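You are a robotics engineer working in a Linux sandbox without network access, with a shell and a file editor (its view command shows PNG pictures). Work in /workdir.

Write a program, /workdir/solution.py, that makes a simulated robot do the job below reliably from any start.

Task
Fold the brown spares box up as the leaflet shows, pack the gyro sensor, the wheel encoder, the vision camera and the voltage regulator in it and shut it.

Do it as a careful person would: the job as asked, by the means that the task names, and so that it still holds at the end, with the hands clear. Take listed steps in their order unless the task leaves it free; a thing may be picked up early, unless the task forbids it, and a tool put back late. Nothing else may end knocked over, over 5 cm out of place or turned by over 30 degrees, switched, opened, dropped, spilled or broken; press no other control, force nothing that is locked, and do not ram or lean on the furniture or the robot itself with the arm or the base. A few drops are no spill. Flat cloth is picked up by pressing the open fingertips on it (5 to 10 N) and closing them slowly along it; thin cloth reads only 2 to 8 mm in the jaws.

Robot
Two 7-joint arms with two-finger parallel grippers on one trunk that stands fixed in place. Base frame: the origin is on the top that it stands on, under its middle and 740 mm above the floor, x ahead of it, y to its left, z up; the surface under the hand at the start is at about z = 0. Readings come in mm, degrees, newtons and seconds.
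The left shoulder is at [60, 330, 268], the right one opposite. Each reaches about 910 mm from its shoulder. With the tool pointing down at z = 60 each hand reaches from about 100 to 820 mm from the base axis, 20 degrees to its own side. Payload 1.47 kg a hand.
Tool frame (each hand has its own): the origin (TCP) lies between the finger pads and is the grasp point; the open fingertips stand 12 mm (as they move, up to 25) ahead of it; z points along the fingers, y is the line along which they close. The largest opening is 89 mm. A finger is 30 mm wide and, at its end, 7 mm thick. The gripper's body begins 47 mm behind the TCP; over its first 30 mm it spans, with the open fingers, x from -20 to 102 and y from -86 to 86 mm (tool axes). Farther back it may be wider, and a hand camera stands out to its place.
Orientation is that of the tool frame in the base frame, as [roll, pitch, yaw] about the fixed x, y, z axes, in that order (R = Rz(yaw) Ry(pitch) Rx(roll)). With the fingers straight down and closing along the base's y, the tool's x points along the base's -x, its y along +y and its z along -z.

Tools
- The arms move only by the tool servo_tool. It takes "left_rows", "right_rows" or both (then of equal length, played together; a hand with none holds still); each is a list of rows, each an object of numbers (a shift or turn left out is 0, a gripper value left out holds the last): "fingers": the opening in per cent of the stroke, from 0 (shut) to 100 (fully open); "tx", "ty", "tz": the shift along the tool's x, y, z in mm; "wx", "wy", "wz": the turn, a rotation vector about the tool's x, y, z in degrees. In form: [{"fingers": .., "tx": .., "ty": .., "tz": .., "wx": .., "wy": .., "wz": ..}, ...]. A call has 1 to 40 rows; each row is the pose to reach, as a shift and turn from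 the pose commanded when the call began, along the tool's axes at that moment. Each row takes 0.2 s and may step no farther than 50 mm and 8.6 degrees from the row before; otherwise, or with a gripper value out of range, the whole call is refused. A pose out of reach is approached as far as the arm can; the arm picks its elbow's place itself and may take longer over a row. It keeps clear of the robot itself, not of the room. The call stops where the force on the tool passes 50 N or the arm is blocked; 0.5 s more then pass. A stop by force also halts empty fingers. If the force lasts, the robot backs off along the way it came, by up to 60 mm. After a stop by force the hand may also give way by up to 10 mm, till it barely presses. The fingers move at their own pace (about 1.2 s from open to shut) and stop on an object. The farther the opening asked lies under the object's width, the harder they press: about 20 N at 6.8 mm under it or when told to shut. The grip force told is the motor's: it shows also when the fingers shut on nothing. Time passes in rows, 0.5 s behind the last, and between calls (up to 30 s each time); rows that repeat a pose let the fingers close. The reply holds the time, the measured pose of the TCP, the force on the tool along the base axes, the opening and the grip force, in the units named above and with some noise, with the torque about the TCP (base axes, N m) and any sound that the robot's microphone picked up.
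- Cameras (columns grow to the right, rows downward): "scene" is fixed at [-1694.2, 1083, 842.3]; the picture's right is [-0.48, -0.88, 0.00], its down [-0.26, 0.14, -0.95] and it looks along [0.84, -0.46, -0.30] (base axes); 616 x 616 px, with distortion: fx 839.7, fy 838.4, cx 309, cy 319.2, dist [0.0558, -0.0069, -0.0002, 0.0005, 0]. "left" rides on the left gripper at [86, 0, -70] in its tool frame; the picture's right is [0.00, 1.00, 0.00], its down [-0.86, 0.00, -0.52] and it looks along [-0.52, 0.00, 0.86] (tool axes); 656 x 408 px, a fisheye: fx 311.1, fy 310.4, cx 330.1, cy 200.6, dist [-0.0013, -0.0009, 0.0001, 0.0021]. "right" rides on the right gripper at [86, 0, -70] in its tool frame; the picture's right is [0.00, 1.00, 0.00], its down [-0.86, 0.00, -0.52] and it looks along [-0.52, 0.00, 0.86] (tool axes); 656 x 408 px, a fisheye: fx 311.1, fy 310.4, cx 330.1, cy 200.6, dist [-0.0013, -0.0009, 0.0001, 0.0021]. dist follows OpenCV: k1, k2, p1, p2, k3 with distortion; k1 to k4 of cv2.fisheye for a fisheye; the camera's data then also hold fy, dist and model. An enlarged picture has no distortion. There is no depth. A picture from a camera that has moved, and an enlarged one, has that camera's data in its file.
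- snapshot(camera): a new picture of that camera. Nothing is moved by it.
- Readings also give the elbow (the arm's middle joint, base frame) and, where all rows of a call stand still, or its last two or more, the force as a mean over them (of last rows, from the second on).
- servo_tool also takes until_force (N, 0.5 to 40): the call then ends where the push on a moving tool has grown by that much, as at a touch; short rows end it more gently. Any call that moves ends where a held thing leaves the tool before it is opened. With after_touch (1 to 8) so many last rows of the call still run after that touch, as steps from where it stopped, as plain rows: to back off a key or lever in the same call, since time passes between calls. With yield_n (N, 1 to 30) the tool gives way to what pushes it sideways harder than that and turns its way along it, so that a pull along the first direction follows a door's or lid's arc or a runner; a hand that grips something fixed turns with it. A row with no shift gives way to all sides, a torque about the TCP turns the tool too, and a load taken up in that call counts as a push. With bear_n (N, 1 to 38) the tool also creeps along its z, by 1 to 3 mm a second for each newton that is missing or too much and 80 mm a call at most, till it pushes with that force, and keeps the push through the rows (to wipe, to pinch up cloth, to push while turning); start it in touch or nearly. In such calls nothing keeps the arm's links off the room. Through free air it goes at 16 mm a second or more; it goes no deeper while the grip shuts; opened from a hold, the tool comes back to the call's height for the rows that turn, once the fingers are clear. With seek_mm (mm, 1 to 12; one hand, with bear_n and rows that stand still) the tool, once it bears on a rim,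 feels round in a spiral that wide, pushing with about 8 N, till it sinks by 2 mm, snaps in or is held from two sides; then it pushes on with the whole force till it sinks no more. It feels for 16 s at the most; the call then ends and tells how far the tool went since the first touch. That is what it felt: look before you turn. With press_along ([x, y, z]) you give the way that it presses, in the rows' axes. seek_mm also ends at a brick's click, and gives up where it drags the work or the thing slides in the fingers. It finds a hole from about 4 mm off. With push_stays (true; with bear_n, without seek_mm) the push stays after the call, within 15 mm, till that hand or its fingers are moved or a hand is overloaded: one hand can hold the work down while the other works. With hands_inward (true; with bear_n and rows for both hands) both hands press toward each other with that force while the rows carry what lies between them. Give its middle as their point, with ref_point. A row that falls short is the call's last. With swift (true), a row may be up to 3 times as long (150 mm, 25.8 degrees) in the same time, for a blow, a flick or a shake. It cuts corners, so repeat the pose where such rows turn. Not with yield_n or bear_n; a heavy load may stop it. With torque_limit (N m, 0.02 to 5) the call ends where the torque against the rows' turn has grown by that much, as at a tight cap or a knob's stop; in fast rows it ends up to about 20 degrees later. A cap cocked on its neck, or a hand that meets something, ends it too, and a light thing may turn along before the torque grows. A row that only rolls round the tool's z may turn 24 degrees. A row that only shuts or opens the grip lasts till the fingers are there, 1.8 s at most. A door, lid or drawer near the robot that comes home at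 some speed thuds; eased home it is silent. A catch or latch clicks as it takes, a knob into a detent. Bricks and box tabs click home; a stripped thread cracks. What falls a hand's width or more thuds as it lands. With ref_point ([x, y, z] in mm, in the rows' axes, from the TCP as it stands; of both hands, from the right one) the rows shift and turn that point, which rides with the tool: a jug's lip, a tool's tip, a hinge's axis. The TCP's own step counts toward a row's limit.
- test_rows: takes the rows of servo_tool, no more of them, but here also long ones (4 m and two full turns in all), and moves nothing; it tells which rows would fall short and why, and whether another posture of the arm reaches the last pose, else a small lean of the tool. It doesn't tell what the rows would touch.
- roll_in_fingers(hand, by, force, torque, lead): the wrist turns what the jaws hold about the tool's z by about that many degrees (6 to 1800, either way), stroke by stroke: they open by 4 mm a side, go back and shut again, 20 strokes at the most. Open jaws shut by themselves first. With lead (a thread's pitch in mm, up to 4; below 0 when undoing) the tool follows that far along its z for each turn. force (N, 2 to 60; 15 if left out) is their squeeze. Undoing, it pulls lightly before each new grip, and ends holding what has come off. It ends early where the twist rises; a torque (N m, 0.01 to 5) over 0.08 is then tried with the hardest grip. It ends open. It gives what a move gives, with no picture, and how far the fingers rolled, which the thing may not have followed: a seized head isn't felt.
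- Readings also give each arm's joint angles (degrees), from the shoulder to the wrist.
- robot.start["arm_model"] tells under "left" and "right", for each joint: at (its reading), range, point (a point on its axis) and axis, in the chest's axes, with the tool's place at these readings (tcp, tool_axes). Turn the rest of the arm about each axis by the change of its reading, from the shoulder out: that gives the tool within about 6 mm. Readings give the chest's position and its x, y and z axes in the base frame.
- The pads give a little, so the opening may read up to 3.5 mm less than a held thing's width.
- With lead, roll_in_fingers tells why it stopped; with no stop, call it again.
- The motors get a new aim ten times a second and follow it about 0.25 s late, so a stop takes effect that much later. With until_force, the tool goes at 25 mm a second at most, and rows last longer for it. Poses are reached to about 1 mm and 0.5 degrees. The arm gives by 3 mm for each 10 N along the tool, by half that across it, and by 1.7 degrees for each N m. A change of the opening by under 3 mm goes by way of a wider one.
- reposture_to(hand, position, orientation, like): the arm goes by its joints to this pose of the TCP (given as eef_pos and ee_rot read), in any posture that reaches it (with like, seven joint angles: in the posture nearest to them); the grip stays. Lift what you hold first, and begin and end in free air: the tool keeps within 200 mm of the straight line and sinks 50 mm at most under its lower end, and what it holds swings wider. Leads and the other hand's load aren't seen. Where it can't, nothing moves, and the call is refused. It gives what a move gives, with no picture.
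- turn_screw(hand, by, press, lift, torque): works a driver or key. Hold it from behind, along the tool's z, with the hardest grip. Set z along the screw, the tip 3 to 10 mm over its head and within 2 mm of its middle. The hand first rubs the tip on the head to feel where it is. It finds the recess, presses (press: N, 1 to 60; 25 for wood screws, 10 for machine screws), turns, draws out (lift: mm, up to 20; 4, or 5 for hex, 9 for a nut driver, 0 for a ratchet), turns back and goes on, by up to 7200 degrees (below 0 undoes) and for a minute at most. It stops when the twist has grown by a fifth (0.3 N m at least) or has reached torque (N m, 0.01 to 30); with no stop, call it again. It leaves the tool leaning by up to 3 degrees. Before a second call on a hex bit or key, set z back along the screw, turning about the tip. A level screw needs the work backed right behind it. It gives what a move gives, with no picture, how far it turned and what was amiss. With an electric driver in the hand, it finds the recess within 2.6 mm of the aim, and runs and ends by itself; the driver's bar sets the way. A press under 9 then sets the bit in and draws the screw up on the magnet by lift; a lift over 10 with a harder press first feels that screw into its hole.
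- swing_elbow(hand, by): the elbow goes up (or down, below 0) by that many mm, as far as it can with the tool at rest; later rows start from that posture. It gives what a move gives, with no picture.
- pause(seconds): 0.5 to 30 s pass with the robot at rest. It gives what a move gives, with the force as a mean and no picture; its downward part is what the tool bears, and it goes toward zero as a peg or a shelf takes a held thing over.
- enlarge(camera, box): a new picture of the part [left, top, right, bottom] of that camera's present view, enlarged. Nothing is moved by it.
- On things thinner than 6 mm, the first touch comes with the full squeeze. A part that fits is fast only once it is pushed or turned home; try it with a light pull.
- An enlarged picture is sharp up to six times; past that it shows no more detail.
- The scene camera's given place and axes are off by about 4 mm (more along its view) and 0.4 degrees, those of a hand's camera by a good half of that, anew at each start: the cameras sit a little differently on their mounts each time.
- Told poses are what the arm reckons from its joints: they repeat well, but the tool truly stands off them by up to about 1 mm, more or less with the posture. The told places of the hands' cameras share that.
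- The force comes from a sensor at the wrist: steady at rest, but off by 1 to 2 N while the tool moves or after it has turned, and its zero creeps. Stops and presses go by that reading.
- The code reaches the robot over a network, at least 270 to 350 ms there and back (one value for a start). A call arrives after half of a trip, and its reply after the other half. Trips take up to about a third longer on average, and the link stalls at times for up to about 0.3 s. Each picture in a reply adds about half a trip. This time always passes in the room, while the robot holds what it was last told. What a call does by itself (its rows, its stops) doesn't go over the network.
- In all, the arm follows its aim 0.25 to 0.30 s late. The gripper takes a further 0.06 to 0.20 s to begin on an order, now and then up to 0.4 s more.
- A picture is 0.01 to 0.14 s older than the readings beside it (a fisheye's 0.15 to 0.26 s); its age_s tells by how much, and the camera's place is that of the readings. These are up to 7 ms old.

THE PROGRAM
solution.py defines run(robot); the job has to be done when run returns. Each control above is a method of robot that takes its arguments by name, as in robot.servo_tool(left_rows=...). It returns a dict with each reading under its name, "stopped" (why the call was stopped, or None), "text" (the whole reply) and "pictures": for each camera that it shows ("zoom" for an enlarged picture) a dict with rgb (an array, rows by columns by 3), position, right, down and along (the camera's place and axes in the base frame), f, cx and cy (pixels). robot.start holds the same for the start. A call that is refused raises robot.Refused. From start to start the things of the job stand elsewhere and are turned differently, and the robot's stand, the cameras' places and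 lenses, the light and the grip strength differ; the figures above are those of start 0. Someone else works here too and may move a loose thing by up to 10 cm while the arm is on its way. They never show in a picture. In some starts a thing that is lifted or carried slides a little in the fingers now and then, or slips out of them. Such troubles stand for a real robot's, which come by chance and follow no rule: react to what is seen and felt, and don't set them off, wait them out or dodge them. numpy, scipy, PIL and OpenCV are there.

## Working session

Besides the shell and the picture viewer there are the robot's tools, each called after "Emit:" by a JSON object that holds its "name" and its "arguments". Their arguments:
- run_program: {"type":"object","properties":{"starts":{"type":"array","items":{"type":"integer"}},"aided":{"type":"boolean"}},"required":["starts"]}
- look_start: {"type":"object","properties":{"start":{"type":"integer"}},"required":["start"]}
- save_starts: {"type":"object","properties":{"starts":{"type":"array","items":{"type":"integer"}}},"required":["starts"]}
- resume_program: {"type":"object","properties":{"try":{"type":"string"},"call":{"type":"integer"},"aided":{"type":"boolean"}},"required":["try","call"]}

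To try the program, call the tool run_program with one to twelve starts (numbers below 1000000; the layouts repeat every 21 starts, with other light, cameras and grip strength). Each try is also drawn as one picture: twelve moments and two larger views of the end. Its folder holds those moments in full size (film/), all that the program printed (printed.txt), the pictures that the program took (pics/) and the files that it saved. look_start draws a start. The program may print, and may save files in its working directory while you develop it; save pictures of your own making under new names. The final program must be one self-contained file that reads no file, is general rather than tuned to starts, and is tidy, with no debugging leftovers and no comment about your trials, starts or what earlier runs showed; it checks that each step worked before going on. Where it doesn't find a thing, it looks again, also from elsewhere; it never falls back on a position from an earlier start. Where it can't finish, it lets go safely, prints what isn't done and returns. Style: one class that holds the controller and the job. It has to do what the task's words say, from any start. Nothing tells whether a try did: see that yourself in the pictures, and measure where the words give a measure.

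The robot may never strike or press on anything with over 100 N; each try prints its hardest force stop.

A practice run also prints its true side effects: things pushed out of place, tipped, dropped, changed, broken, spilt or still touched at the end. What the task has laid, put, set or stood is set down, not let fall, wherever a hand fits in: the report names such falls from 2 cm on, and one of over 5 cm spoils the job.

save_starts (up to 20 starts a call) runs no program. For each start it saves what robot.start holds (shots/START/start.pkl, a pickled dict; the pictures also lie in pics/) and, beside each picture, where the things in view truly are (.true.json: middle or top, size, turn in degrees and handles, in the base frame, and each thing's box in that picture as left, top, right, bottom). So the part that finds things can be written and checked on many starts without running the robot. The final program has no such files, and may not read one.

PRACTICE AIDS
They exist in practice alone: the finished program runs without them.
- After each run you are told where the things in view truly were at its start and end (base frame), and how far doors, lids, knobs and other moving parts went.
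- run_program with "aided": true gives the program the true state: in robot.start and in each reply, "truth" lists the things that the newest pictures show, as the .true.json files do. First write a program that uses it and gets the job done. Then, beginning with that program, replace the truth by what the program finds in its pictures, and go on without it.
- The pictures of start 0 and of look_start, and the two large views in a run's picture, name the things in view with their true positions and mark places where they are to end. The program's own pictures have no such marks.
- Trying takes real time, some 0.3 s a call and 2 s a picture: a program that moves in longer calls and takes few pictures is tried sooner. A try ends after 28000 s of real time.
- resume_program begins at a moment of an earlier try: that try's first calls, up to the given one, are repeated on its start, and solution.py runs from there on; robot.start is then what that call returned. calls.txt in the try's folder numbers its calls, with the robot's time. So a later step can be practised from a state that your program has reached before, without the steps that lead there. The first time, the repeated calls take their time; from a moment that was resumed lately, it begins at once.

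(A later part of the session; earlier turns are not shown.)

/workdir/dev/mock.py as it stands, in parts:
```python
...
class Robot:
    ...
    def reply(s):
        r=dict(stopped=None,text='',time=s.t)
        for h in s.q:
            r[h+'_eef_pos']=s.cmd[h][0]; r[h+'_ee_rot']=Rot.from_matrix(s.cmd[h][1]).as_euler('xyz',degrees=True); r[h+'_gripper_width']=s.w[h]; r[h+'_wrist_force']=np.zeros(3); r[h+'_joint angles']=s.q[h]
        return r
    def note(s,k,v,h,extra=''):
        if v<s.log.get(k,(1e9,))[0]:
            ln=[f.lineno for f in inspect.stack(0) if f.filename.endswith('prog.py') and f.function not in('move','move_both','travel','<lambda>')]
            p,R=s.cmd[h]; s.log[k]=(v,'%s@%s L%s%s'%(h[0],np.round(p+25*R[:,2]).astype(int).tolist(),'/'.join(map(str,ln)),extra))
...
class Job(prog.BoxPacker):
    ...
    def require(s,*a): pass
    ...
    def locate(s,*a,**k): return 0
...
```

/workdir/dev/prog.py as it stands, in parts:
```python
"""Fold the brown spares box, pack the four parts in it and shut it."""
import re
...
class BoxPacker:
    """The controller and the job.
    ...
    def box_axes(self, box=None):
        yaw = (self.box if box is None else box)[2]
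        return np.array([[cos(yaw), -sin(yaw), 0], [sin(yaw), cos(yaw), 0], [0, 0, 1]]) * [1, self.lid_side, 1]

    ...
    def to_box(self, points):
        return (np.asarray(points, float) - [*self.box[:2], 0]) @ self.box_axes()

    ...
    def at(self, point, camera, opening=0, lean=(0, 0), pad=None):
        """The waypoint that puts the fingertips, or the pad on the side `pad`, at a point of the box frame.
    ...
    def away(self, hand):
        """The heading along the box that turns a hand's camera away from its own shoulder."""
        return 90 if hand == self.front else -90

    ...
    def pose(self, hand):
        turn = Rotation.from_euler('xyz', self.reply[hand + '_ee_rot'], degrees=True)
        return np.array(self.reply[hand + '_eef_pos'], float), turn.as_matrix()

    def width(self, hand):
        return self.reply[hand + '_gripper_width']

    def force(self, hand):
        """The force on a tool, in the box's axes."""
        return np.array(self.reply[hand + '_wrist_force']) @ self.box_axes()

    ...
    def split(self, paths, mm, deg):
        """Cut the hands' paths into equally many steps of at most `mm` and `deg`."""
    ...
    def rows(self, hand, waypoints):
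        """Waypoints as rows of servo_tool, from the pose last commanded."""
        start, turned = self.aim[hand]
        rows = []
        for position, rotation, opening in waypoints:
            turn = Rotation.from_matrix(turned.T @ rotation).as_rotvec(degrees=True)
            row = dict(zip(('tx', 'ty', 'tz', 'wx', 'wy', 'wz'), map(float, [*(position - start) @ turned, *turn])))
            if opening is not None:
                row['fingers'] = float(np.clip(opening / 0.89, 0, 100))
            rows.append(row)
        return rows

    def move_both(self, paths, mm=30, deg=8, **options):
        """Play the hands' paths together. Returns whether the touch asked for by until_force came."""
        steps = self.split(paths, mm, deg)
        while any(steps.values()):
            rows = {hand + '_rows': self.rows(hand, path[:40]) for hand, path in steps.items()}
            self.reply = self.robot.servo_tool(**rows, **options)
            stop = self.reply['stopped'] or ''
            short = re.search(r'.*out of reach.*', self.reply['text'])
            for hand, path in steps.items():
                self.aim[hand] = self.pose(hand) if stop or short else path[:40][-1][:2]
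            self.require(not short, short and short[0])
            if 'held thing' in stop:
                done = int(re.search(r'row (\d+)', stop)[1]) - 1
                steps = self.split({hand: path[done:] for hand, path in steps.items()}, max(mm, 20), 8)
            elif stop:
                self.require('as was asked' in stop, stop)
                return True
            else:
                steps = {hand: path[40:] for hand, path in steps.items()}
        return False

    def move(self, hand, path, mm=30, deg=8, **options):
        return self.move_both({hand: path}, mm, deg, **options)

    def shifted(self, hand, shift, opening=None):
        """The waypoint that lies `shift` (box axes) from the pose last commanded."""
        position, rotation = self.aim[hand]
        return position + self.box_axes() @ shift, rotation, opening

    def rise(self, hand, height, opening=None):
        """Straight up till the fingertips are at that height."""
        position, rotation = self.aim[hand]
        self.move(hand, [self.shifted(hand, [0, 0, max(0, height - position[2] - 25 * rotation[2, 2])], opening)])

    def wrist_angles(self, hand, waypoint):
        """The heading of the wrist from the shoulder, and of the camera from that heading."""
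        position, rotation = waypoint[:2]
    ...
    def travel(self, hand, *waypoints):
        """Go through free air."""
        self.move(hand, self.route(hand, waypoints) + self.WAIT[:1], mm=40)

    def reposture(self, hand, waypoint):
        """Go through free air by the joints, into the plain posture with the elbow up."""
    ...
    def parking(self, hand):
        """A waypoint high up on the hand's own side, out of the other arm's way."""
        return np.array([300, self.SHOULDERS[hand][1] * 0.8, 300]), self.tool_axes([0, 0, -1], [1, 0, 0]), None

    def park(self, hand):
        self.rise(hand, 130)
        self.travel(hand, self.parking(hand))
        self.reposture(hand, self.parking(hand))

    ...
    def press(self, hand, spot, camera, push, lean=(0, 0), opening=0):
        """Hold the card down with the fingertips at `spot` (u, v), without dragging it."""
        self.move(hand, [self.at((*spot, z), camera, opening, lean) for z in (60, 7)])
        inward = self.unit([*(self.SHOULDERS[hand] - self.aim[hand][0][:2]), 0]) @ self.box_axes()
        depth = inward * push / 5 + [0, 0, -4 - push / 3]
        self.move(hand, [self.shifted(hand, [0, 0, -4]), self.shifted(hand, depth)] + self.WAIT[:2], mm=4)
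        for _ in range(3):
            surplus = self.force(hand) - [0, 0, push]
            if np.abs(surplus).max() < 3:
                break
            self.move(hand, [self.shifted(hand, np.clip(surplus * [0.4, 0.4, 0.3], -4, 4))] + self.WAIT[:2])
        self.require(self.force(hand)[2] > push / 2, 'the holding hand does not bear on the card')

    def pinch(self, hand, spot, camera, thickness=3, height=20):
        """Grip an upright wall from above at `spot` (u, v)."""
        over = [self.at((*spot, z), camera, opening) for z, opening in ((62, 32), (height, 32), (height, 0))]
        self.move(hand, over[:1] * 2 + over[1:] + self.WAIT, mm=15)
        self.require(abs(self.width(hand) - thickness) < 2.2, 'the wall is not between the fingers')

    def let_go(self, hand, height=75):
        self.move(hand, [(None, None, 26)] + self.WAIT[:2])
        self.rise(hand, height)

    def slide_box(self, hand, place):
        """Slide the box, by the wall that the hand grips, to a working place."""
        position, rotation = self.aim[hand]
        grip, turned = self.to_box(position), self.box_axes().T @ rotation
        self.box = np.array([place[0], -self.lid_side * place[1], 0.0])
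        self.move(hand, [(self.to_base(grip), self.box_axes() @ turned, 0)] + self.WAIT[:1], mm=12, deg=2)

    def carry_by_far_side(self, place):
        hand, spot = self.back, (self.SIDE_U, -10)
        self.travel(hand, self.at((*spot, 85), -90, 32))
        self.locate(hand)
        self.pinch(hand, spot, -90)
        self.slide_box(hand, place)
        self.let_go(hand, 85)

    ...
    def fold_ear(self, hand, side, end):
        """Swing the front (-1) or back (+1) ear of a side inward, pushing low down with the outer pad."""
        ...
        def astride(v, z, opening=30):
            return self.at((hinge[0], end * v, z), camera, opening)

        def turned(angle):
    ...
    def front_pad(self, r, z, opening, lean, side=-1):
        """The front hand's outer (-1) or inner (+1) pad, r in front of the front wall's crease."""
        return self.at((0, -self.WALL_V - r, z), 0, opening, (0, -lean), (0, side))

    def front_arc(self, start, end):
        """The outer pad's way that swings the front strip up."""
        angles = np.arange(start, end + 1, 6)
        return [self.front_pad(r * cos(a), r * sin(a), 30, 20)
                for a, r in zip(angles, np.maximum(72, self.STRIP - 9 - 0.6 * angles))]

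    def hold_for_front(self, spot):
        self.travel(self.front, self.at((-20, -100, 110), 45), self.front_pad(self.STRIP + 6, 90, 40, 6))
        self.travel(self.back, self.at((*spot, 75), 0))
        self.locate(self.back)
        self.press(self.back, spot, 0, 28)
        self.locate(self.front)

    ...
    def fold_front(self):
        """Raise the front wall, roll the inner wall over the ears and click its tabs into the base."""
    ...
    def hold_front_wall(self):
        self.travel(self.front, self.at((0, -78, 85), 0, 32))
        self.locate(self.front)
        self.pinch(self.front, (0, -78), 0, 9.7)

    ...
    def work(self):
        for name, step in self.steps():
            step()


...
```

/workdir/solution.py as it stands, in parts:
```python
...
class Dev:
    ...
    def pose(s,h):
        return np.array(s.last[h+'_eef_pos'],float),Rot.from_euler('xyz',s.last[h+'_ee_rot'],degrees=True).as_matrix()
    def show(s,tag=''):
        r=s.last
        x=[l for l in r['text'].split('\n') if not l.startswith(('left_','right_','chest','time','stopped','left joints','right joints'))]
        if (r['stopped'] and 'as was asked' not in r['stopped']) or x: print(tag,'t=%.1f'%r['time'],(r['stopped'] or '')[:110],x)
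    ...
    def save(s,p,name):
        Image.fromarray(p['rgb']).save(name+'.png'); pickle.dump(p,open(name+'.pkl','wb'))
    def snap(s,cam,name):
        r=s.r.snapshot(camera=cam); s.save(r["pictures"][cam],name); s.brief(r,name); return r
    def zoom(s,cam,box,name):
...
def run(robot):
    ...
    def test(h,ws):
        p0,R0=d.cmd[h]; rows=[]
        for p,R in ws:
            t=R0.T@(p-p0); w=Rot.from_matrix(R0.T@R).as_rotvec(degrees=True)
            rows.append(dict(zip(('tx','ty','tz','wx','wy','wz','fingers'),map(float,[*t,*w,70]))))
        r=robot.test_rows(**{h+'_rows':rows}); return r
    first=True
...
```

View /tmp/a.png

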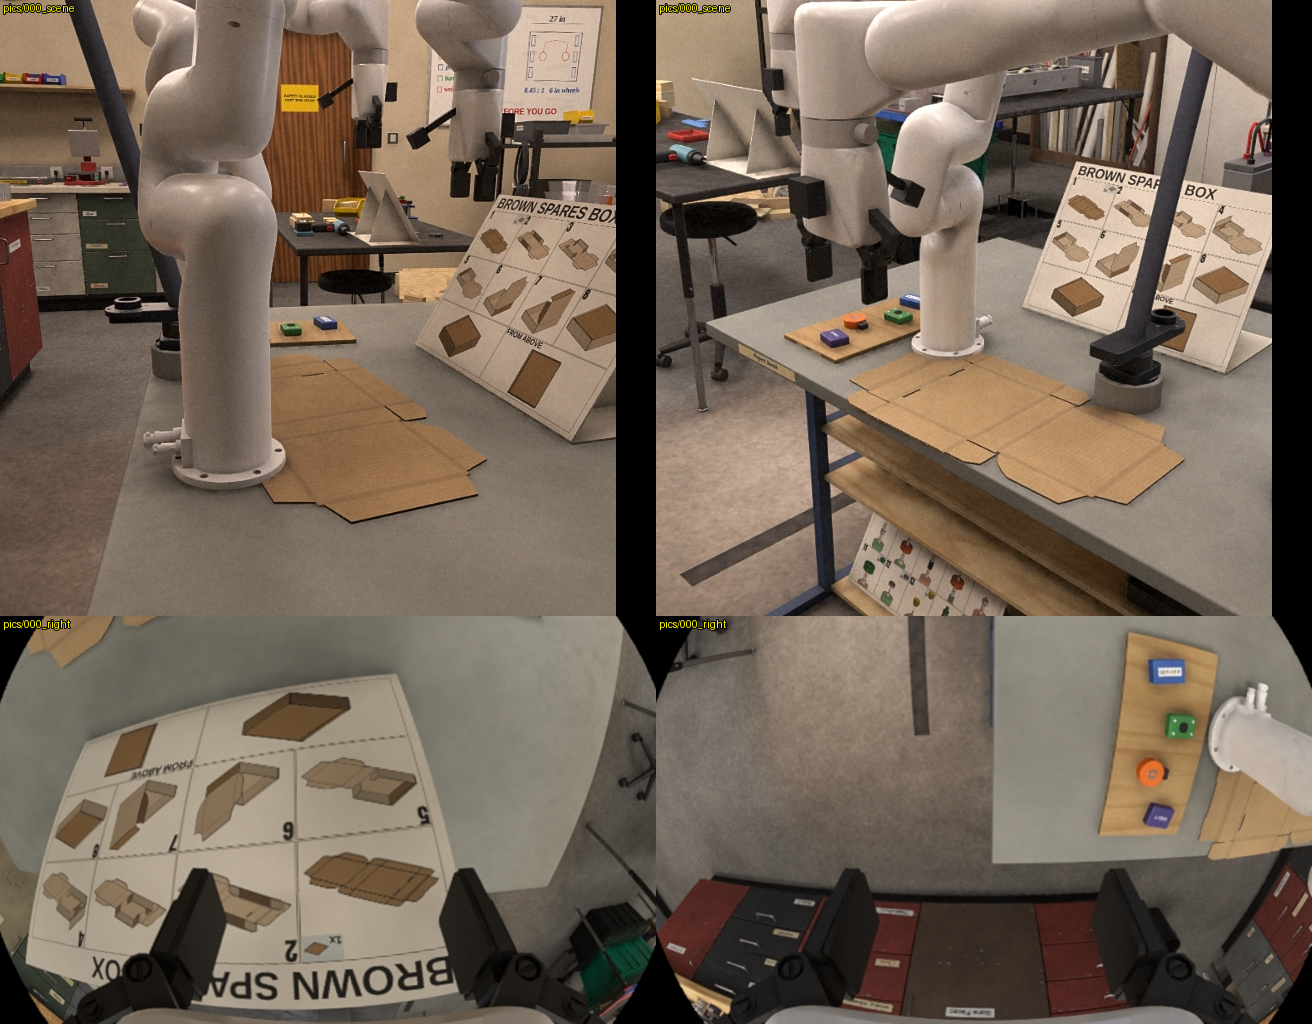

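```bash
cd /workdir; cat > dev/ed.py <<'EOF'
def edit(*pairs, f='/workdir/dev/prog.py'):
    s=open(f).read()
    for a,b in pairs:
        if isinstance(a,tuple):
            i=s.index(a[0]); j=s.index(a[1],i+1); assert s.count(a[0])==1,a[0]; s=s[:i]+b+s[j:]
        else:
            assert s.count(a)==1,(s.count(a),a); s=s.replace(a,b)
    open(f,'w').write(s)
EOF
cd dev; python - <<'EOF'
from ed import edit
edit(
(("    FAR_SIDE_PLACE =","\n    def __init__"),"""    FAR_SIDE_PLACE = (143, -160)
    NEAR_SIDE_PLACE = (213, -168)
    EAR_PLACES = {(-1, -1): (215, -180), (1, -1): (200, -180), (1, 1): (200, -10), (-1, 1): (224, -10)}
    FRONT_PLACE = (200, -115)
    LID_PLACE = (203, 4)
    SHUT_PLACE = (196, -15)
"""),
("""and abs(self.box[2]) < 6:
                return
""","""and abs(self.box[2]) < 6:
                return self.park(hand)
"""),
("spot = (-side * 52, -45 if side > 0 else -30)","spot = (-side * 52, -34)"),
("""        self.travel(self.back, hovers[self.back])
        self.travel(self.front, self.at((-70, -50, 120), 90), hovers[self.front])
""","""        self.travel(self.front, self.at((-70, -50, 120), 90), hovers[self.front])
        self.travel(self.back, hovers[self.back])
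"""),
("    def fold_ear(self, hand, side, end):","    def fold_ear(self, side, end):"),
("        camera, out, radius = self.away(hand), (side, 0), 41 if end > 0 else 47\n","""        hand, holder = (self.back, self.front) if end > 0 else (self.front, self.back)
        spot, lean = ((-side * 42, -52), (0, -4)) if end > 0 else ((75, 110), (0, 0))
        camera, out, radius = self.away(hand), (side, 0), 41 if end > 0 else 47
"""),
(("        self.pinch(hand, (hinge[0], end * 40), camera)\n","    def front_pad"),"""        self.pinch(hand, (hinge[0], end * 40), camera)
        self.slide_box(hand, self.EAR_PLACES[side, end])
        self.travel(holder, self.at((*spot, 85), 70, 0, lean))
        self.press(holder, spot, 70, 12, lean)
        self.move(hand, [astride(40, 20), astride(40, 20), astride(45, 7), astride(92, 7)]
                  + [turned(a) for a in np.linspace(10, 157, 12)] + self.WAIT, mm=12)
        self.move(hand, [turned(a) for a in np.linspace(157, 70, 6)], mm=20)
        self.rise(hand, 75)
        self.rise(holder, 85)
        self.travel(holder, self.at((60, end * 130, 130), 60))

"""),
(("    def hold_for_front","    def ease_front"),"""    def hold_for_front(self, spot):
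        self.travel(self.front, self.at((0, -130, 130), 45), self.front_pad(self.STRIP + 6, 110, 40, 6))
        self.travel(self.back, self.at((*spot, 75), 50))
        self.locate(self.back)
        self.press(self.back, spot, 50, 28)
        self.locate(self.front)

"""),
("self.hold_for_front((25, 0))","self.hold_for_front((45, 0))"),
("self.hold_for_front((25, 55))","self.hold_for_front((45, 45))"),
("self.front_arc(0, 66) + self.front_arc(24, 60)[::-1]","self.front_arc(0, 78) + self.front_arc(30, 72)[::-1]"),
("""        self.rise(self.back, 85)

    def fold_back_ears""","""        self.rise(self.back, 85)
        self.park(self.front)

    def fold_back_ears"""),
(("    def fold_back_ears","    def fold_front(self)"),""),
("""        self.hold_front_wall()
        self.slide_box(self.front, self.LID_PLACE)
        self.travel(hand, behind""","""        self.hold_front_wall()
        self.slide_box(self.front, self.SHUT_PLACE)
        self.travel(hand, behind"""),
("            ('fold the front ears in', self.fold_front_ears),\n","""            ('fold the near front ear in', lambda: self.fold_ear(-1, -1)),
            ('fold the far front ear in', lambda: self.fold_ear(1, -1)),
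"""),
("            ('fold the back ears in', self.fold_back_ears),\n","""            ('fold the far back ear in', lambda: self.fold_ear(1, 1)),
            ('fold the near back ear in', lambda: self.fold_ear(-1, 1)),
"""),
)
EOF
python mock.py 16
```

```text
find the blank t=4
draw the blank into reach t=21
fold the far side up t=58
    mast 6 l@[91, -120, -6] L243/339
move the box t=68
    leaf 7 r@[304, -158, 20] L258/274 s1
fold the near side up t=101
    mast 11 l@[89, -123, -3] L312/341
fold the near front ear in t=129
    arms -14 r@[275, -50, 130] L385 WW
    own 4 r@[288, -290, -1] L243/379
    q4 0 r@[288, -290, -1] L243/379
fold the far front ear in t=155
    arms -81 r@[275, -153, 111] L378 WH
    own -10 r@[273, -290, -1] L243/379
    q4 -10 r@[273, -290, -1] L243/379
    leaf 3 l@[306, -140, 20] L254/376 s1
ease the front strip t=188
    arms -75 l@[223, -62, 102] L398/406 HH
    own 5 r@[241, -184, -6] L243/401/406
    q4 1 r@[241, -184, -6] L243/401/406
fold the far back ear in t=219
    arms -75 l@[243, -109, 122] L385 HH
    mast 10 l@[157, 44, -1] L243/379
    leaf 9 r@[291, -55, 7] L380 s1
fold the near back ear in t=243
    arms -50 r@[215, -99, 75] L374 HW
    mast -16 r@[108, -50, 20] L254/376
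    own 4 r@[153, -118, 8] L380
    q4 0 r@[153, -118, 8] L380
fold and lock the front wall t=308
    arms -13 l@[200, 21, 127] L398/426 HH
    own 0 l@[200, 78, 21] L427
    q4 -2 l@[200, 78, 21] L427
    leaf -9 r@[315, 0, 20] L254/272/425 s1
raise the back wall t=349
    arms -1 r@[241, -164, 107] L190/232/466 HH
    own 3 r@[253, -265, 83] L474
    axis 8 r@[253, -281, 26] L474
    q4 0 r@[253, -265, 83] L474
fold the far wing t=379
fold the near wing t=410
fold the flap t=436
shut the lid t=498
    own -13 l@[258, 84, 86] L545
    axis 8 r@[253, -266, 172] L539
    q4 -13 l@[258, 84, 86] L545
    leaf 3 r@[258, -127, 8] L543 s1
```

```bash
cd /workdir/dev; python - <<'EOF'
from ed import edit
edit(
("(1, 1): (200, -10), (-1, 1): (224, -10)}","(1, 1): (206, -10), (-1, 1): (218, -10)}"),
("FRONT_PLACE = (200, -115)","FRONT_PLACE = (205, -125)"),
("SHUT_PLACE = (196, -15)","SHUT_PLACE = (198, -15)"),
(("    def park(self","    # ---"),'''    def park(self, *hands):
        for hand in hands:
            self.rise(hand, 110)
            self.travel(hand, self.parking(hand))
            if abs(self.reply[hand + '_joint angles'][2]) > 25:
                self.reposture(hand, self.parking(hand))

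'''),
(("    def pinch(self","    def let_go"),'''    def pinch(self, hand, spot, camera, thickness, height, lean=(0, 0)):
        """Grip an upright wall from above at `spot` (u, v)."""
        self.travel(hand, self.at((*spot, 85), camera, 32, lean))
        self.locate(hand)
        over = [self.at((*spot, z), camera, opening, lean) for z, opening in ((62, 32), (height, 32), (height, 0))]
        self.move(hand, over[:1] * 2 + over[1:] + self.WAIT, mm=15)
        self.require(abs(self.width(hand) - thickness) < 2.2, 'the wall is not between the fingers')

    def pinch_side(self, hand, side, v):
        self.pinch(hand, (side * (self.SIDE_U - 2), v), self.away(hand), 3, 27, (-side * 5, 0))

'''),
(("    def carry_by_far_side","    def drag_blank"),'''    def carry_by_far_side(self, place):
        self.pinch_side(self.back, 1, 10)
        self.slide_box(self.back, place)
        self.let_go(self.back, 85)

'''),
("        self.travel(self.front, self.at((-70, -50, 120), 90), hovers[self.front])\n        self.travel(self.back, hovers[self.back])\n",
"        self.travel(self.back, hovers[self.back])\n        self.travel(self.front, self.at((-70, -50, 120), 90), hovers[self.front])\n"),
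("""        self.rise(hand, 75)
        self.rise(holder, 75)
""","""        self.rise(hand, 75)
        self.park(self.front, self.back)
"""),
("((75, 110), (0, 0))","((75, 115), (5, 0))"),
(("        self.travel(hand, astride(40, 75))","        self.slide_box(hand, self.EAR"),"        self.pinch_side(hand, side, end * 40)\n"),
("[astride(40, 20), astride(40, 20), astride(45, 7)","[astride(40, 27), astride(40, 27), astride(45, 7)"),
("""        self.rise(holder, 85)
        self.travel(holder, self.at((60, end * 130, 130), 60))
""","""        self.park(holder, hand)
"""),
("self.travel(self.front, self.at((0, -130, 130), 45), self.front_pad(self.STRIP + 6, 110, 40, 6))","self.travel(self.front, self.front_pad(self.STRIP + 25, 110, 40, 6))"),
("""        self.rise(self.back, 85)
        self.park(self.front)
""","""        self.park(self.front, self.back)
"""),
("""        self.park(hand)
        self.carry_by_far_side(self.FRONT""","""        self.carry_by_far_side(self.FRONT"""),
("""        self.rise(hand, 70)
        self.rise(self.back, 85)
""","""        self.park(hand, self.back)
"""),
(("        self.travel(self.front, self.at((0, -78, 85), 0, 32))","\n    def raise_lid"),"        self.pinch(self.front, (0, -78), 0, 9.7, 20)\n"),
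("""        self.park(hand)
        self.hold_front_wall()""","""        self.hold_front_wall()"""),
("0, 0, (0, -42))","0, 0, (5, -42))"),
)
EOF
python mock.py 16; python mock.py 8
```

```text
find the blank t=4
draw the blank into reach t=19
fold the far side up t=65
    mast 6 l@[91, -120, -6] L245/343
    oth 8 l@[91, -120, 110] L190/233/355
move the box t=76
    own -5 r@[233, -170, 27] L258/262/276
    q4 -7 r@[233, -170, 27] L258/262/276
fold the near side up t=120
    arms 8 l@[182, -22, 159] L341 HH
    mast 11 l@[89, -123, -3] L316/345
    oth 11 l@[115, -123, 110] L190/233/355
fold the near front ear in t=153
fold the far front ear in t=187
    arms -29 r@[275, -295, 3] L245/381 HH
    q4 6 r@[273, -295, -1] L245/381
    leaf 10 l@[291, -88, 7] L382 s1
ease the front strip t=220
    arms -1 l@[200, -97, 76] L410 HH
    own 5 r@[241, -184, -6] L245/402/407
    q4 2 r@[241, -184, -6] L245/402/407
fold the far back ear in t=255
    arms -17 r@[250, -64, 8] L382 HH
    own 9 r@[290, -220, 27] L258/262/378
    q4 5 r@[290, -220, 27] L258/262/378
    leaf 3 r@[298, -55, 7] L382 s1
fold the near back ear in t=288
    arms 1 r@[179, -74, 8] L382 HH
    mast -7 r@[127, -55, 7] L382
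    own 2 r@[147, -118, 8] L382
    q4 -1 r@[147, -118, 8] L382
fold and lock the front wall t=353
    arms -9 l@[205, -57, 41] L434 HH
    q4 9 r@[246, -174, -6] L245/402/425
    leaf 9 r@[307, -20, 27] L258/262/276/424 s1
raise the back wall t=390
    arms 5 r@[253, -44, 165] L473 WH
    own 1 r@[253, -265, 83] L469
    axis 8 r@[253, -281, 26] L469
    q4 -1 r@[253, -265, 83] L469
fold the far wing t=419
fold the near wing t=451
fold the flap t=477
shut the lid t=537
    own -9 r@[260, -153, 77] L538
    axis 9 r@[255, -266, 172] L534
    q4 -10 r@[260, -153, 77] L538
    leaf 2 r@[260, -127, 8] L538 s1
find the blank t=4
draw the blank into reach t=31
fold the far side up t=77
    mast 6 r@[91, 120, -6] L245/343
    oth 8 r@[91, 120, 110] L190/233/355
move the box t=89
    own -6 l@[233, 170, 27] L258/262/276
    q4 -7 l@[233, 170, 27] L258/262/276
fold the near side up t=133
    arms 8 r@[182, 23, 159] L341 HH
    mast 11 r@[89, 123, -3] L316/345
    oth 11 r@[115, 123, 110] L190/233/355
fold the near front ear in t=166
fold the far front ear in t=199
    arms -29 l@[275, 295, 3] L245/381 HH
    q4 6 l@[273, 295, -1] L245/381
ease the front strip t=232
    arms -1 r@[200, 97, 76] L410 HH
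    own 5 l@[241, 184, -6] L245/402/407
    q4 2 l@[241, 184, -6] L245/402/407
fold the far back ear in t=268
    arms -17 l@[250, 64, 8] L382 HH
    own 9 l@[289, 220, 27] L258/262/378
    q4 5 l@[289, 220, 27] L258/262/378
fold the near back ear in t=301
    arms 1 l@[179, 74, 8] L382 HH
    mast -7 l@[127, 55, 7] L382
    own 1 l@[147, 118, 8] L382
    q4 -1 l@[147, 118, 8] L382
fold and lock the front wall t=365
    arms -9 r@[205, 57, 41] L434 HH
    q4 9 l@[246, 174, -6] L245/402/425
raise the back wall t=403
    arms 5 l@[253, 44, 165] L473 HW
    own 1 l@[253, 265, 83] L469
    axis 8 l@[253, 281, 26] L469
    q4 -1 l@[253, 265, 83] L469
fold the far wing t=432
fold the near wing t=464
fold the flap t=490
shut the lid t=549
    own -9 l@[260, 153, 77] L538
    axis 9 l@[255, 266, 172] L534
    q4 -10 l@[260, 153, 77] L538
```

```bash
cd /workdir/dev; python - <<'EOF'
from ed import edit
edit(
("        spot, lean = ((-side * 42, -52), (0, -4)) if end > 0 else ((75, 115), (5, 0))\n",
 "        spot, aside, lean = ((-side * 42, -52), 90 + side * 25, (0, -5)) if end > 0 else ((75, 165), 70, (5, 0))\n"),
("self.at((*spot, 85), 70, 0, lean)","self.at((*spot, 85), aside, 0, lean)"),
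("self.press(holder, spot, 70, 12, lean)","self.press(holder, spot, aside, 16, lean)"),
("self.pinch_side(hand, side, end * 40)","self.pinch_side(hand, side, end * 45)"),
("[astride(40, 27), astride(40, 27), astride(45, 7)","[astride(45, 27), astride(45, 27), astride(65, 7)"),
("self.pinch_side(self.back, 1, 10)","self.pinch_side(self.back, 1, -10)"),
("self.at((*spot, 75), 50))","self.at((*spot, 75), 30, 0, (5, 6)))"),
("self.press(self.back, spot, 50, 28)","self.press(self.back, spot, 30, 28, (5, 6))"),
("0, opening, (0, 35), pad)","0, opening, (4, 35), pad)"),
("SHUT_PLACE = (198, -15)","SHUT_PLACE = (198, -5)"),
)
EOF
python mock.py 16 | grep -v ' [0-9]* [lr]@'
```

```text
find the blank t=4
draw the blank into reach t=19
fold the far side up t=65
move the box t=76
fold the near side up t=120
fold the near front ear in t=153
fold the far front ear in t=187
ease the front strip t=219
fold the far back ear in t=257
fold the near back ear in t=290
    mast -3 r@[127, -55, 27] L382
    q4 -1 r@[147, -118, 8] L382
fold and lock the front wall t=354
raise the back wall t=391
fold the far wing t=420
fold the near wing t=452
fold the flap t=478
shut the lid t=538
    q4 -2 l@[250, 91, 84] L540
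    leaf -5 r@[260, -117, 8] L538 s1
```

```bash
cd /workdir/dev; sed -i 's/0, opening, (4, 35), pad)/0, opening, (2, 35), pad)/' prog.py
cat > aid.py <<'EOF'


# ======================= development harness =======================
import inspect, pickle, traceback
from PIL import Image
np.set_printoptions(precision=1, suppress=True, linewidth=200)
class Spy:
    def __init__(s, r): s.r = r; s.start = r.start; s.Refused = r.Refused; s.n = CALL0; s.job = None
    def __getattr__(s, name):
        def f(**kw):
            rep = getattr(s.r, name)(**kw); s.n += 1; j = s.job
            ln = '/'.join('%s:%d' % (f.function, f.lineno) for f in inspect.stack(0)[1:] if f.function not in ('move', 'move_both', 'travel', '<lambda>', 'work', 'run', 'g', 'attempt') and f.filename == __file__)
            x = [l for l in rep['text'].split('\n') if not l.startswith(('left_', 'right_', 'chest', 'time', 'stopped', 'left joints', 'right joints'))]
            o = '%d t%.0f %s %s' % (s.n, rep.get('time', 0), name if name != 'servo_tool' else '', ln)
            if name != 'test_rows':
              for h in ('left', 'right'):
                if h + '_rows' in kw or kw.get('hand') == h:
                    R = Rotation.from_euler('xyz', rep[h + '_ee_rot'], degrees=True).as_matrix()
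                    o += ' %s %s F%s w%.1f q%s' % (h[0], j.to_box(rep[h + '_eef_pos'] + 25 * R[:, 2]), np.array(rep[h + '_wrist_force']) @ j.box_axes(), rep[h + '_gripper_width'], ','.join('%d' % v for v in rep[h + '_joint angles']))
            if name == 'snapshot':
                p = dict(rep['pictures'][kw['camera']]); h = kw['camera']
                p.update(truth=rep.get('truth'), box=np.array(j.box), lid_side=j.lid_side, step=j.stepname, where=ln, hand=h, bends=dict(getattr(j, 'bends', {})), reply={k: v for k, v in rep.items() if k.startswith(('left_', 'right_'))})
                pickle.dump(p, open('v%03d.pkl' % s.n, 'wb')); Image.fromarray(p['rgb']).save('v%03d.png' % s.n); o += ' ' + h + j.brief(rep); x = []
            open('log.txt', 'a').write(o + (' STOP ' + rep['stopped'][:90] if rep.get('stopped') else '') + (' ' + str(x)[:250] if x else '') + '\n')
            return rep
        return f
class Aided(BoxPacker):
    stepname = ''; seen = {}; shown = {}; boxtext = ''
    def brief(s, r):
        o = ''
        for t in r.get('truth') or []:
            n = t['name']
            if n == 'brown spares box': s.boxtext = ' box %s y%d t%d' % (np.array(t['centre']), t['yaw'], t['tilt']); o = s.boxtext + o
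            elif 'now' in t:
                k = ''.join(w[0] for w in n[17:].split()).upper()
                if abs(t['now'] - s.seen.get(k, 0)) > 1.2: o += ' %s=%.0f' % (k, t['now']); s.seen[k] = t['now']
        return o
    def true_box(s, r):
        for t in r.get('truth') or []:
            if t['name'] == 'brown spares box':
                s.lid_side = 1 if abs(t['yaw']) < 90 else -1
                if s.lid_side > 0: s.front, s.back = 'right', 'left'
                return np.array([*t['centre'][:2], (t['yaw'] + 90) % 180 - 90])
    if TRUTH:
        def locate(s, hand, **kw):
            b = s.true_box(s.robot.snapshot(camera=hand))
            if b is None: b = s.true_box(s.robot.snapshot(camera='scene'))
            d = np.linalg.norm((b - s.box)[:2]); s.box = b; return d
        def survey(s):
            for hand in ('right', 'left'): s.reposture(hand, s.parking(hand))
            for hand in ('right', 'left'): s.locate(hand)
    def steps(s):
        def wrap(i, name, f):
            def g():
                s.stepname = name
                try: f()
                except Exception as e:
                    print('  !! %s: %s %s' % (name, e, [fr.lineno for fr in traceback.extract_tb(e.__traceback__)]))
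                    if not RETRY or not isinstance(e, (RuntimeError, s.robot.Refused)):
                        for c in ('scene', 'left', 'right'): s.robot.snapshot(camera=c)
                        print(s.robot.n, s.boxtext, s.seen); raise SystemExit
                    raise
                s.robot.snapshot(camera='scene')
                print('%d %s: call %d t%.0f%s %s' % (i, name[-18:], s.robot.n, s.reply['time'], s.boxtext, ' '.join('%s=%.0f' % kv for kv in s.seen.items() if abs(s.shown.get(kv[0], 0) - kv[1]) > 1.5))); s.shown.update(s.seen)
                if i == LAST: raise SystemExit
            return g
        return [(st[0], wrap(i, *st[:2]), *st[2:]) for i, st in enumerate(super().steps()) if i >= FIRST]
def run(robot):
    spy = Spy(robot); j = spy.job = Aided(spy)
    if FIRST:
        for c in ('scene', 'left', 'right'):
            b = j.true_box(spy.snapshot(camera=c))
            if b is not None: j.box = b; break
        exec(PRE)
    try: j.work()
    except SystemExit: pass
EOF
cat > build.sh <<'EOF'
#!/bin/bash
# usage: build.sh [FIRST=0] [LAST=99] [CALL0=0] [TRUTH=1] [RETRY=0] [PRE="'code'"]
( cat /workdir/dev/prog.py; echo "FIRST=0; LAST=99; CALL0=0; TRUTH=1; RETRY=0; PRE=''"; for a in "$@"; do echo "$a"; done; cat /workdir/dev/aid.py ) > /workdir/solution.py
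EOF
chmod +x build.sh; ./build.sh; cd ..; python -c "import solution"
```

```text
(no output)
```

Emit:
{"name": "run_program", "arguments": {"starts": [16,8], "aided": true}}

```text
start 16: the program ran to its end; ended at 128 s after 78 calls; force stops 1, the hardest at 50 N; side effects: spares box is still touched; picture: runs/054_start16/film.png
truly, at the start (base frame, mm): brown spares box middle [165.0, -144.0, 2.0], turned -167.0 degrees; gyro sensor middle [47.0, 162.0, 17.0], turned -100.0 degrees; brown spares box inside top [165.0, -146.0, 3.0], turned -167.0 degrees; wheel encoder middle [119.0, 192.0, 17.0], turned -93.0 degrees; vision camera middle [191.0, 162.0, 18.0], turned -86.0 degrees; voltage regulator middle [263.0, 198.0, 17.0], turned -79.0 degrees; leaflet middle [527.0, -124.0, 133.0], turned -82.0 degrees; brown spares box left front ear middle [253.0, -13.0, 2.0], turned to -0.0 degrees (shut 90.0, open 0.0); brown spares box left side middle [277.0, -118.0, 2.0], turned to 0.0 degrees (shut 90.0, open 0.0); brown spares box left back ear middle [301.0, -220.0, 2.0], turned to 0.0 degrees (shut 90.0, open 0.0); brown spares box front wall middle [141.0, -41.0, 2.0], turned to -0.0 degrees (shut 90.0, open 0.0); brown spares box wall top middle [135.0, -15.0, 2.0], turned to -0.0 degrees (shut 90.0, open 0.0); brown spares box inner wall middle [129.0, 11.0, 2.0], turned to 0.0 degrees (shut 90.0, open 0.0); spares board middle [155.0, 180.0, 5.0], turned -90.0 degrees
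truly, at the end (base frame, mm): brown spares box middle [143.0, -163.0, 2.0], turned -176.0 degrees; brown spares box inside top [143.0, -165.0, 3.0], turned -176.0 degrees; vision camera middle [191.0, 162.0, 18.0], turned -86.0 degrees; voltage regulator middle [263.0, 198.0, 17.0], turned -79.0 degrees; brown spares box left side middle [258.0, -155.0, 2.0], turned to 0.1 degrees (shut 90.0, open 0.0); brown spares box right side middle [28.0, -172.0, 2.0], turned to 0.1 degrees (shut 90.0, open 0.0); brown spares box left front ear middle [249.0, -48.0, 2.0], turned to 0.0 degrees (shut 90.0, open 0.0); brown spares box front wall middle [135.0, -58.0, 2.0], turned to 0.0 degrees (shut 90.0, open 0.0); brown spares box right front ear middle [20.0, -65.0, 2.0], turned to 0.1 degrees (shut 90.0, open 0.0); brown spares box wall top middle [133.0, -31.0, 2.0], turned to -0.0 degrees (shut 90.0, open 0.0); brown spares box left back ear middle [265.0, -259.0, 2.0], turned to 0.0 degrees (shut 90.0, open 0.0); brown spares box inner wall middle [131.0, -5.0, 2.0], turned to -0.0 degrees (shut 90.0, open 0.0); brown spares box back wall middle [151.0, -268.0, 2.0], turned to 0.0 degrees (shut 90.0, open 0.0); brown spares box right back ear middle [36.0, -276.0, 2.0], turned to 0.5 degrees (shut 90.0, open 0.0); brown spares box left lid wing middle [263.0, -363.0, 2.0], turned to 0.0 degrees (shut 90.0, open 0.0); brown spares box lid middle [158.0, -368.0, 2.0], turned to -0.0 degrees (shut 90.0, open 0.0)
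truly, parts that move: brown spares box left front ear turns from 90 (shut) to 0 (open) degrees: -0 at the start, -0 to -0 on the way, 0 at the end; brown spares box left side turns from 90 (shut) to 0 (open) degrees: 0 at the start, 0 to 0.1 on the way, 0.1 at the end; brown spares box left back ear turns from 90 (shut) to 0 (open) degrees: 0 at the start, 0 to 0 on the way, 0 at the end; brown spares box front wall turns from 90 (shut) to 0 (open) degrees: -0 at the start, -0 to -0 on the way, 0 at the end; brown spares box wall top turns from 90 (shut) to 0 (open) degrees: -0 at the start, -0 to -0 on the way, -0 at the end; brown spares box inner wall turns from 90 (shut) to 0 (open) degrees: 0 at the start, 0 to 0 on the way, -0 at the end; brown spares box left lid wing turns from 90 (shut) to 0 (open) degrees: 0 at the start, 0 to 0 on the way, 0 at the end; brown spares box back wall turns from 90 (shut) to 0 (open) degrees: -0 at the start, -0 to -0 on the way, 0 at the end
0 find the blank: call 5 t8 box [ 165. -144.    2.] y-167 t0 
1 e blank into reach: call 65 t103 box [ 148. -162.    2.] y-176 t0 
  !! fold the far side up: stopped in row 2 (left hand): the force on the tool passed its limit at 50 N (the readings are from after the stop); the commanded pose is now the measured one [648, 570, 345, 320, 180, 173, 125]
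78  box [ 143. -163.    2.] y-176 t0 {}

start 8: the program ran to its end; ended at 142 s after 88 calls; force stops 0; side effects: none; picture: runs/054_start8/film.png
truly, at the start (base frame, mm): brown spares box middle [173.0, -165.0, 2.0], turned 2.0 degrees; gyro sensor middle [203.0, -462.0, 17.0], turned 80.0 degrees; brown spares box inside top [173.0, -163.0, 3.0], turned 2.0 degrees; wheel encoder middle [131.0, -492.0, 17.0], turned 87.0 degrees; vision camera middle [59.0, -462.0, 18.0], turned 94.0 degrees; voltage regulator middle [-13.0, -498.0, 17.0], turned 101.0 degrees; brown spares box right back ear middle [284.0, -56.0, 2.0], turned to 0.0 degrees (shut 90.0, open 0.0); brown spares box right side middle [288.0, -160.0, 2.0], turned to 0.0 degrees (shut 90.0, open 0.0); brown spares box right lid wing middle [270.0, 47.0, 2.0], turned to 0.0 degrees (shut 90.0, open 0.0); brown spares box right front ear middle [292.0, -268.0, 2.0], turned to -0.0 degrees (shut 90.0, open 0.0); spares board middle [95.0, -480.0, 5.0], turned 90.0 degrees; brown spares box back wall middle [169.0, -59.0, 2.0], turned to -0.0 degrees (shut 90.0, open 0.0); brown spares box lid middle [165.0, 40.0, 2.0], turned to 0.0 degrees (shut 90.0, open 0.0); brown spares box front wall middle [177.0, -270.0, 2.0], turned to -0.0 degrees (shut 90.0, open 0.0)
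truly, at the end (base frame, mm): brown spares box middle [140.0, 150.0, 2.0], turned 4.0 degrees; gyro sensor middle [203.0, -462.0, 17.0], turned 80.0 degrees; brown spares box inside top [140.0, 152.0, 3.0], turned 4.0 degrees; wheel encoder middle [131.0, -492.0, 17.0], turned 87.0 degrees; vision camera middle [59.0, -462.0, 18.0], turned 94.0 degrees; voltage regulator middle [-13.0, -498.0, 17.0], turned 101.0 degrees; brown spares box right side middle [255.0, 158.0, 2.0], turned to 0.2 degrees (shut 90.0, open 0.0); brown spares box front wall middle [147.0, 45.0, 2.0], turned to 0.1 degrees (shut 90.0, open 0.0); brown spares box right front ear middle [262.0, 51.0, 2.0], turned to 0.0 degrees (shut 90.0, open 0.0); brown spares box wall top middle [149.0, 19.0, 2.0], turned to -0.0 degrees (shut 90.0, open 0.0); brown spares box inner wall middle [151.0, -8.0, 2.0], turned to -0.0 degrees (shut 90.0, open 0.0); brown spares box back wall middle [134.0, 255.0, 2.0], turned to -0.0 degrees (shut 90.0, open 0.0); brown spares box right back ear middle [248.0, 262.0, 2.0], turned to 0.2 degrees (shut 90.0, open 0.0); brown spares box left side middle [25.0, 143.0, 2.0], turned to 0.3 degrees (shut 90.0, open 0.0); brown spares box left front ear middle [33.0, 36.0, 2.0], turned to -0.0 degrees (shut 90.0, open 0.0); brown spares box left back ear middle [19.0, 247.0, 2.0], turned to 0.2 degrees (shut 90.0, open 0.0)
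truly, parts that move: brown spares box right back ear turns from 90 (shut) to 0 (open) degrees: 0 at the start, 0 to 0.2 on the way, 0.2 at the end; brown spares box right side turns from 90 (shut) to 0 (open) degrees: 0 at the start, 0 to 0.2 on the way, 0.2 at the end; brown spares box right lid wing turns from 90 (shut) to 0 (open) degrees: 0 at the start, 0 to 0.1 on the way, 0.1 at the end; brown spares box right front ear turns from 90 (shut) to 0 (open) degrees: -0 at the start, -0 to -0 on the way, 0 at the end; brown spares box back wall turns from 90 (shut) to 0 (open) degrees: -0 at the start, -0 to -0 on the way, -0 at the end; brown spares box lid turns from 90 (shut) to 0 (open) degrees: 0 at the start, 0 to 0 on the way, 0 at the end; brown spares box front wall turns from 90 (shut) to 0 (open) degrees: -0 at the start, -0 to 0.2 on the way, 0.1 at the end; brown spares box wall top turns from 90 (shut) to 0 (open) degrees: -0 at the start, -0 to -0 on the way, -0 at the end
0 find the blank: call 5 t7 box [ 173. -165.    2.] y2 t0 
  !! draw the blank into reach: the blank does not follow the fingers [648, 301]
88  box [140. 150.   2.] y4 t0 {}
```

```bash
cd /workdir; sed -n '6,24p;64,76p' runs/054_start16/log.txt | cut -c1-220; echo; grep -v '^[0-9]* t[0-9]*  *\(rise\|press\)' runs/054_start8/log.txt | sed -n 6,28p | cut -c1-200
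```

```text
6 t13  drag_blank:291 l [ 90.3 -45.6 109.6] F[ 0.3 -0.  -0.4] w50.0 q18,4,47,129,-4,47,82
7 t0 snapshot locate:638/drag_blank:292 left box [ 165. -144.    2.] y-167 t0
8 t16  press:242/drag_blank:294 l [ 90.1 -45.4   6.9] F[ 0.5 -0.1 -0.2] w50.0 q26,21,38,132,-23,33,96
9 t17  press:245/drag_blank:294 l [ 90.5 -46.8   1.1] F[0.6 1.3 2.4] w50.0 q26,21,37,132,-24,32,96
10 t19  press:250/drag_blank:294 l [ 90.5 -46.7   0.8] F[-0.2 -1.2  7.9] w50.8 q27,21,37,132,-24,32,97
11 t22  drag_blank:298 l [ 91.4 -46.9   0.6] F[ 1.5 -1.7  6.9] w50.8 q30,27,38,125,-28,36,89
12 t24  rise:190/drag_blank:299 l [ 91.1 -46.4 139.9] F[ 0.2  0.3 -0.2] w50.0 q21,8,48,121,-7,53,74
13 t0 snapshot locate:638/drag_blank:300 left box [ 158. -151.    2.] y-170 t0
14 t26  drag_blank:291 l [ 84.5 -45.3 109.6] F[ 0.3  0.2 -0.2] w50.0 q20,6,47,127,-6,48,82
15 t0 snapshot locate:638/drag_blank:292 left box [ 158. -151.    2.] y-170 t0
16 t29  press:242/drag_blank:294 l [ 83.5 -46.1   6.1] F[ 0.5  0.3 -0.3] w50.0 q28,22,37,130,-24,34,94
17 t31  press:245/drag_blank:294 l [ 84.3 -47.    0.9] F[1.4 0.5 2.5] w50.0 q27,23,38,130,-26,33,96
18 t32  press:250/drag_blank:294 l [ 84.2 -46.8   0.7] F[ 0.4 -0.9  5.3] w50.4 q28,23,38,130,-26,33,96
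19 t35  drag_blank:298 l [ 85.3 -47.3   0.8] F[ 1.5 -2.7  6.2] w50.8 q30,26,38,126,-29,36,90
20 t36  rise:190/drag_blank:299 l [ 85.  -47.2 139.7] F[ 0.1 -0.4 -0.1] w50.0 q20,7,50,121,-7,53,74
21 t0 snapshot locate:638/drag_blank:300 left box [ 153. -155.    2.] y-172 t0
22 t38  drag_blank:291 l [ 79.9 -45.2 109.6] F[ 0.2 -0.1 -0.1] w50.0 q21,7,48,127,-7,48,82
23 t0 snapshot locate:638/drag_blank:292 left box [ 153. -155.    2.] y-172 t0
24 t41  press:242/drag_blank:294 l [ 79.  -45.8   5.8] F[-0.2  0.3  0. ] w50.0 q27,23,40,129,-26,35,96
64 t103  park:234/drag_blank:287 l [ 180.8 -415.5  274.5] F[ 0.4  0.2 -0.2] w50.0 q5,-46,6,142,4,84,9
65 t0 snapshot  scene box [ 148. -162.    2.] y-176 t0
66 t108  fold_side:340 r [123.6 -20.2  72.1] F[-0.6  0.3 -0.3] w40.5 q46,-18,-6,158,2,44,-54
67 t112  fold_side:341 l [-51.3 -33.9  69.4] F[ 0.1 -0.1  0.1] w0.0 q42,16,49,126,-32,48,27
68 t0 snapshot locate:638/fold_side:342 left box [ 148. -162.    2.] y-176 t0
69 t114  press:242/fold_side:343 l [-51.1 -34.4   6.7] F[0.3 0.  0.4] w0.0 q48,25,42,126,-43,42,36
70 t117  press:245/fold_side:343 l [-51.2 -34.2   2.4] F[ 1.6  0.3 17.1] w0.0 q48,26,41,127,-44,41,37
71 t118  press:250/fold_side:343 l [-51.2 -34.2   2.3] F[ 0.5 -1.5 23.8] w0.0 q48,26,41,127,-44,41,37
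72 t120  press:250/fold_side:343 l [-51.1 -34.1   2.2] F[ 0.5 -2.7 26.5] w0.0 q48,26,41,127,-44,41,37
73 t0 snapshot locate:638/fold_side:344 right box [ 148. -162.    2.] y-176 t0
74 t124  lift_edge:316/fold_side:345 r [115.3 -23.    0.6] F[15.   6.   8.7] w43.3 q48,-5,-5,163,5,25,-55
75 t125  lift_edge:320/fold_side:345 r [113.7 -22.6   0.7] F[-0.8  0.5 -0.4] w44.0 q48,-5,-5,163,5,25,-56 STOP stopped in row 2 (left hand): the force on the tool passed its limit at 50 N (the readings ['stops so far: 1,
76 t0 snapshot  scene box [ 143. -163.    2.] y-176 t0

6 t12  drag_blank:291 l [ 46.3  45.1 109.1] F[-0.6 -0.4 -0.2] w50.0 q25,11,47,123,-11,49,81
7 t0 snapshot locate:638/drag_blank:292 left box [ 173. -165.    2.] y2 t0
11 t22  drag_blank:298 l [46.9 45.   0.9] F[-0.9 -2.8  6.8] w50.4 q16,-3,48,160,6,21,58
13 t0 snapshot locate:638/drag_blank:300 left box [ 172. -102.    2.] y5 t0
14 t27  drag_blank:291 l [ 49.4  13.6 109.3] F[-0.6 -0.4  0. ] w50.0 q15,4,53,130,-4,47,77
15 t0 snapshot locate:638/drag_blank:292 left box [ 172. -102.    2.] y5 t0
19 t37  drag_blank:298 l [49.2 12.7  0.6] F[-1.3 -3.3  6.1] w50.4 q13,-10,51,165,21,22,45
21 t0 snapshot locate:638/drag_blank:300 left box [165. -29.   2.] y6 t0
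22 t42  drag_blank:291 l [ 49.9 -44.9 110.3] F[-0.6 -0.2 -0.2] w50.0 q1,0,66,133,0,46,73
23 t0 snapshot locate:638/drag_blank:292 left box [165. -29.   2.] y6 t0
27 t52  drag_blank:298 l [ 50.2 -44.9   0.9] F[ 0.4 -2.7  5.4] w50.4 q10,-15,58,167,33,24,36
29 t0 snapshot locate:638/drag_blank:300 left box [155.  33.   2.] y7 t0
30 t57  drag_blank:291 l [ 45.5 -44.2 109.8] F[-0.7 -0.2 -0.2] w50.0 q4,-24,61,144,27,51,52
31 t0 snapshot locate:638/drag_blank:292 left box [155.  33.   2.] y7 t0
35 t67  drag_blank:298 l [ 44.9 -43.6   0.6] F[ 0.1 -1.9  6.5] w50.4 q-83,18,132,171,-34,24,82
37 t0 snapshot locate:638/drag_blank:300 left box [147.  79.   2.] y7 t0
38 t71  drag_blank:291 l [ 43.1 -44.5 109.6] F[-0.7 -0.3  0.2] w50.0 q-77,26,142,153,-21,49,88
39 t0 snapshot locate:638/drag_blank:292 left box [147.  79.   2.] y7 t0
43 t80  drag_blank:298 l [ 41.9 -44.    0.8] F[ 0.6 -2.3  5.9] w50.4 q-84,18,133,172,-34,24,82
45 t0 snapshot locate:638/drag_blank:300 left box [143. 106.   2.] y6 t0
46 t84  drag_blank:291 l [ 43.9 -44.7 110.1] F[-0.5 -0.4 -0.2] w50.0 q-82,32,145,158,-23,51,88
47 t0 snapshot locate:638/drag_blank:292 left box [143. 106.   2.] y6 t0
51 t92  drag_blank:298 l [ 43.5 -44.5   0.6] F[ 0.6 -2.7  5.7] w50.4 q-85,18,134,172,-33,23,81
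```

```bash
cd /workdir; stat -c '%y %n' runs/054_start*/{v00[3-4].png,log.txt,film.png,solution.py} | cut -c12-19,36-; cd dev; python - <<'EOF'
from ed import edit
edit(
(("        depth = inward * push / 5","        self.require(self.force(hand)[2] > push / 2"),"""        self.move(hand, self.WAIT, bear_n=8, push_stays=True)
        self.move(hand, [self.shifted(hand, inward * push / 4)] + self.WAIT, mm=2, bear_n=push, push_stays=True)
"""),
("""25 * rotation[2, 2])], opening)])
""","""25 * rotation[2, 2])], opening)]
                  + self.WAIT[:1])
        self.aim[hand] = self.pose(hand)
"""),
("""+ self.WAIT[:1], mm=40)
""","""+ self.WAIT[:2], mm=40)
        self.aim[hand] = self.pose(hand)
"""),
("for z in (60, 7)])","for z in (60, 6)])"),
)
EOF
./build.sh; cat >> ../solution.py <<'EOF'
def steps(s):
    def test():
        h='left'
        for n,mm,op,lean,way in ((16,10,50,(0,0),(0,60)),(28,10,50,(0,0),(0,60)),(28,3,50,(0,0),(0,50)),(16,25,50,(0,0),(0,60)),(16,10,0,(0,0),(0,-60)),(12,10,50,(25,0),(0,-60))):
            s.travel(h,s.at((50,0,110),0,op,lean)); s.locate(h); b=s.box.copy()
            s.press(h,(50,0),0,n,lean,op)
            s.move(h,[s.shifted(h,[*way,0])]+s.WAIT,mm=mm,bear_n=n); F=s.force(h); s.rise(h,110); s.locate(h); print(n,mm,op,lean,way,s.box-b,F)
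    return [('s',s.survey),('t',test)]
BoxPacker.steps=steps
EOF
```

```text
06:40:16 runs/054_start16/v003.png
06:40:18 runs/054_start16/v004.png
06:40:18 runs/054_start8/v003.png
06:40:20 runs/054_start8/v004.png
06:43:07 runs/054_start16/log.txt
06:43:24 runs/054_start8/log.txt
00:00:00 runs/054_start16/film.png
00:00:00 runs/054_start8/film.png
06:40:07 runs/054_start16/solution.py
06:40:09 runs/054_start8/solution.py
```

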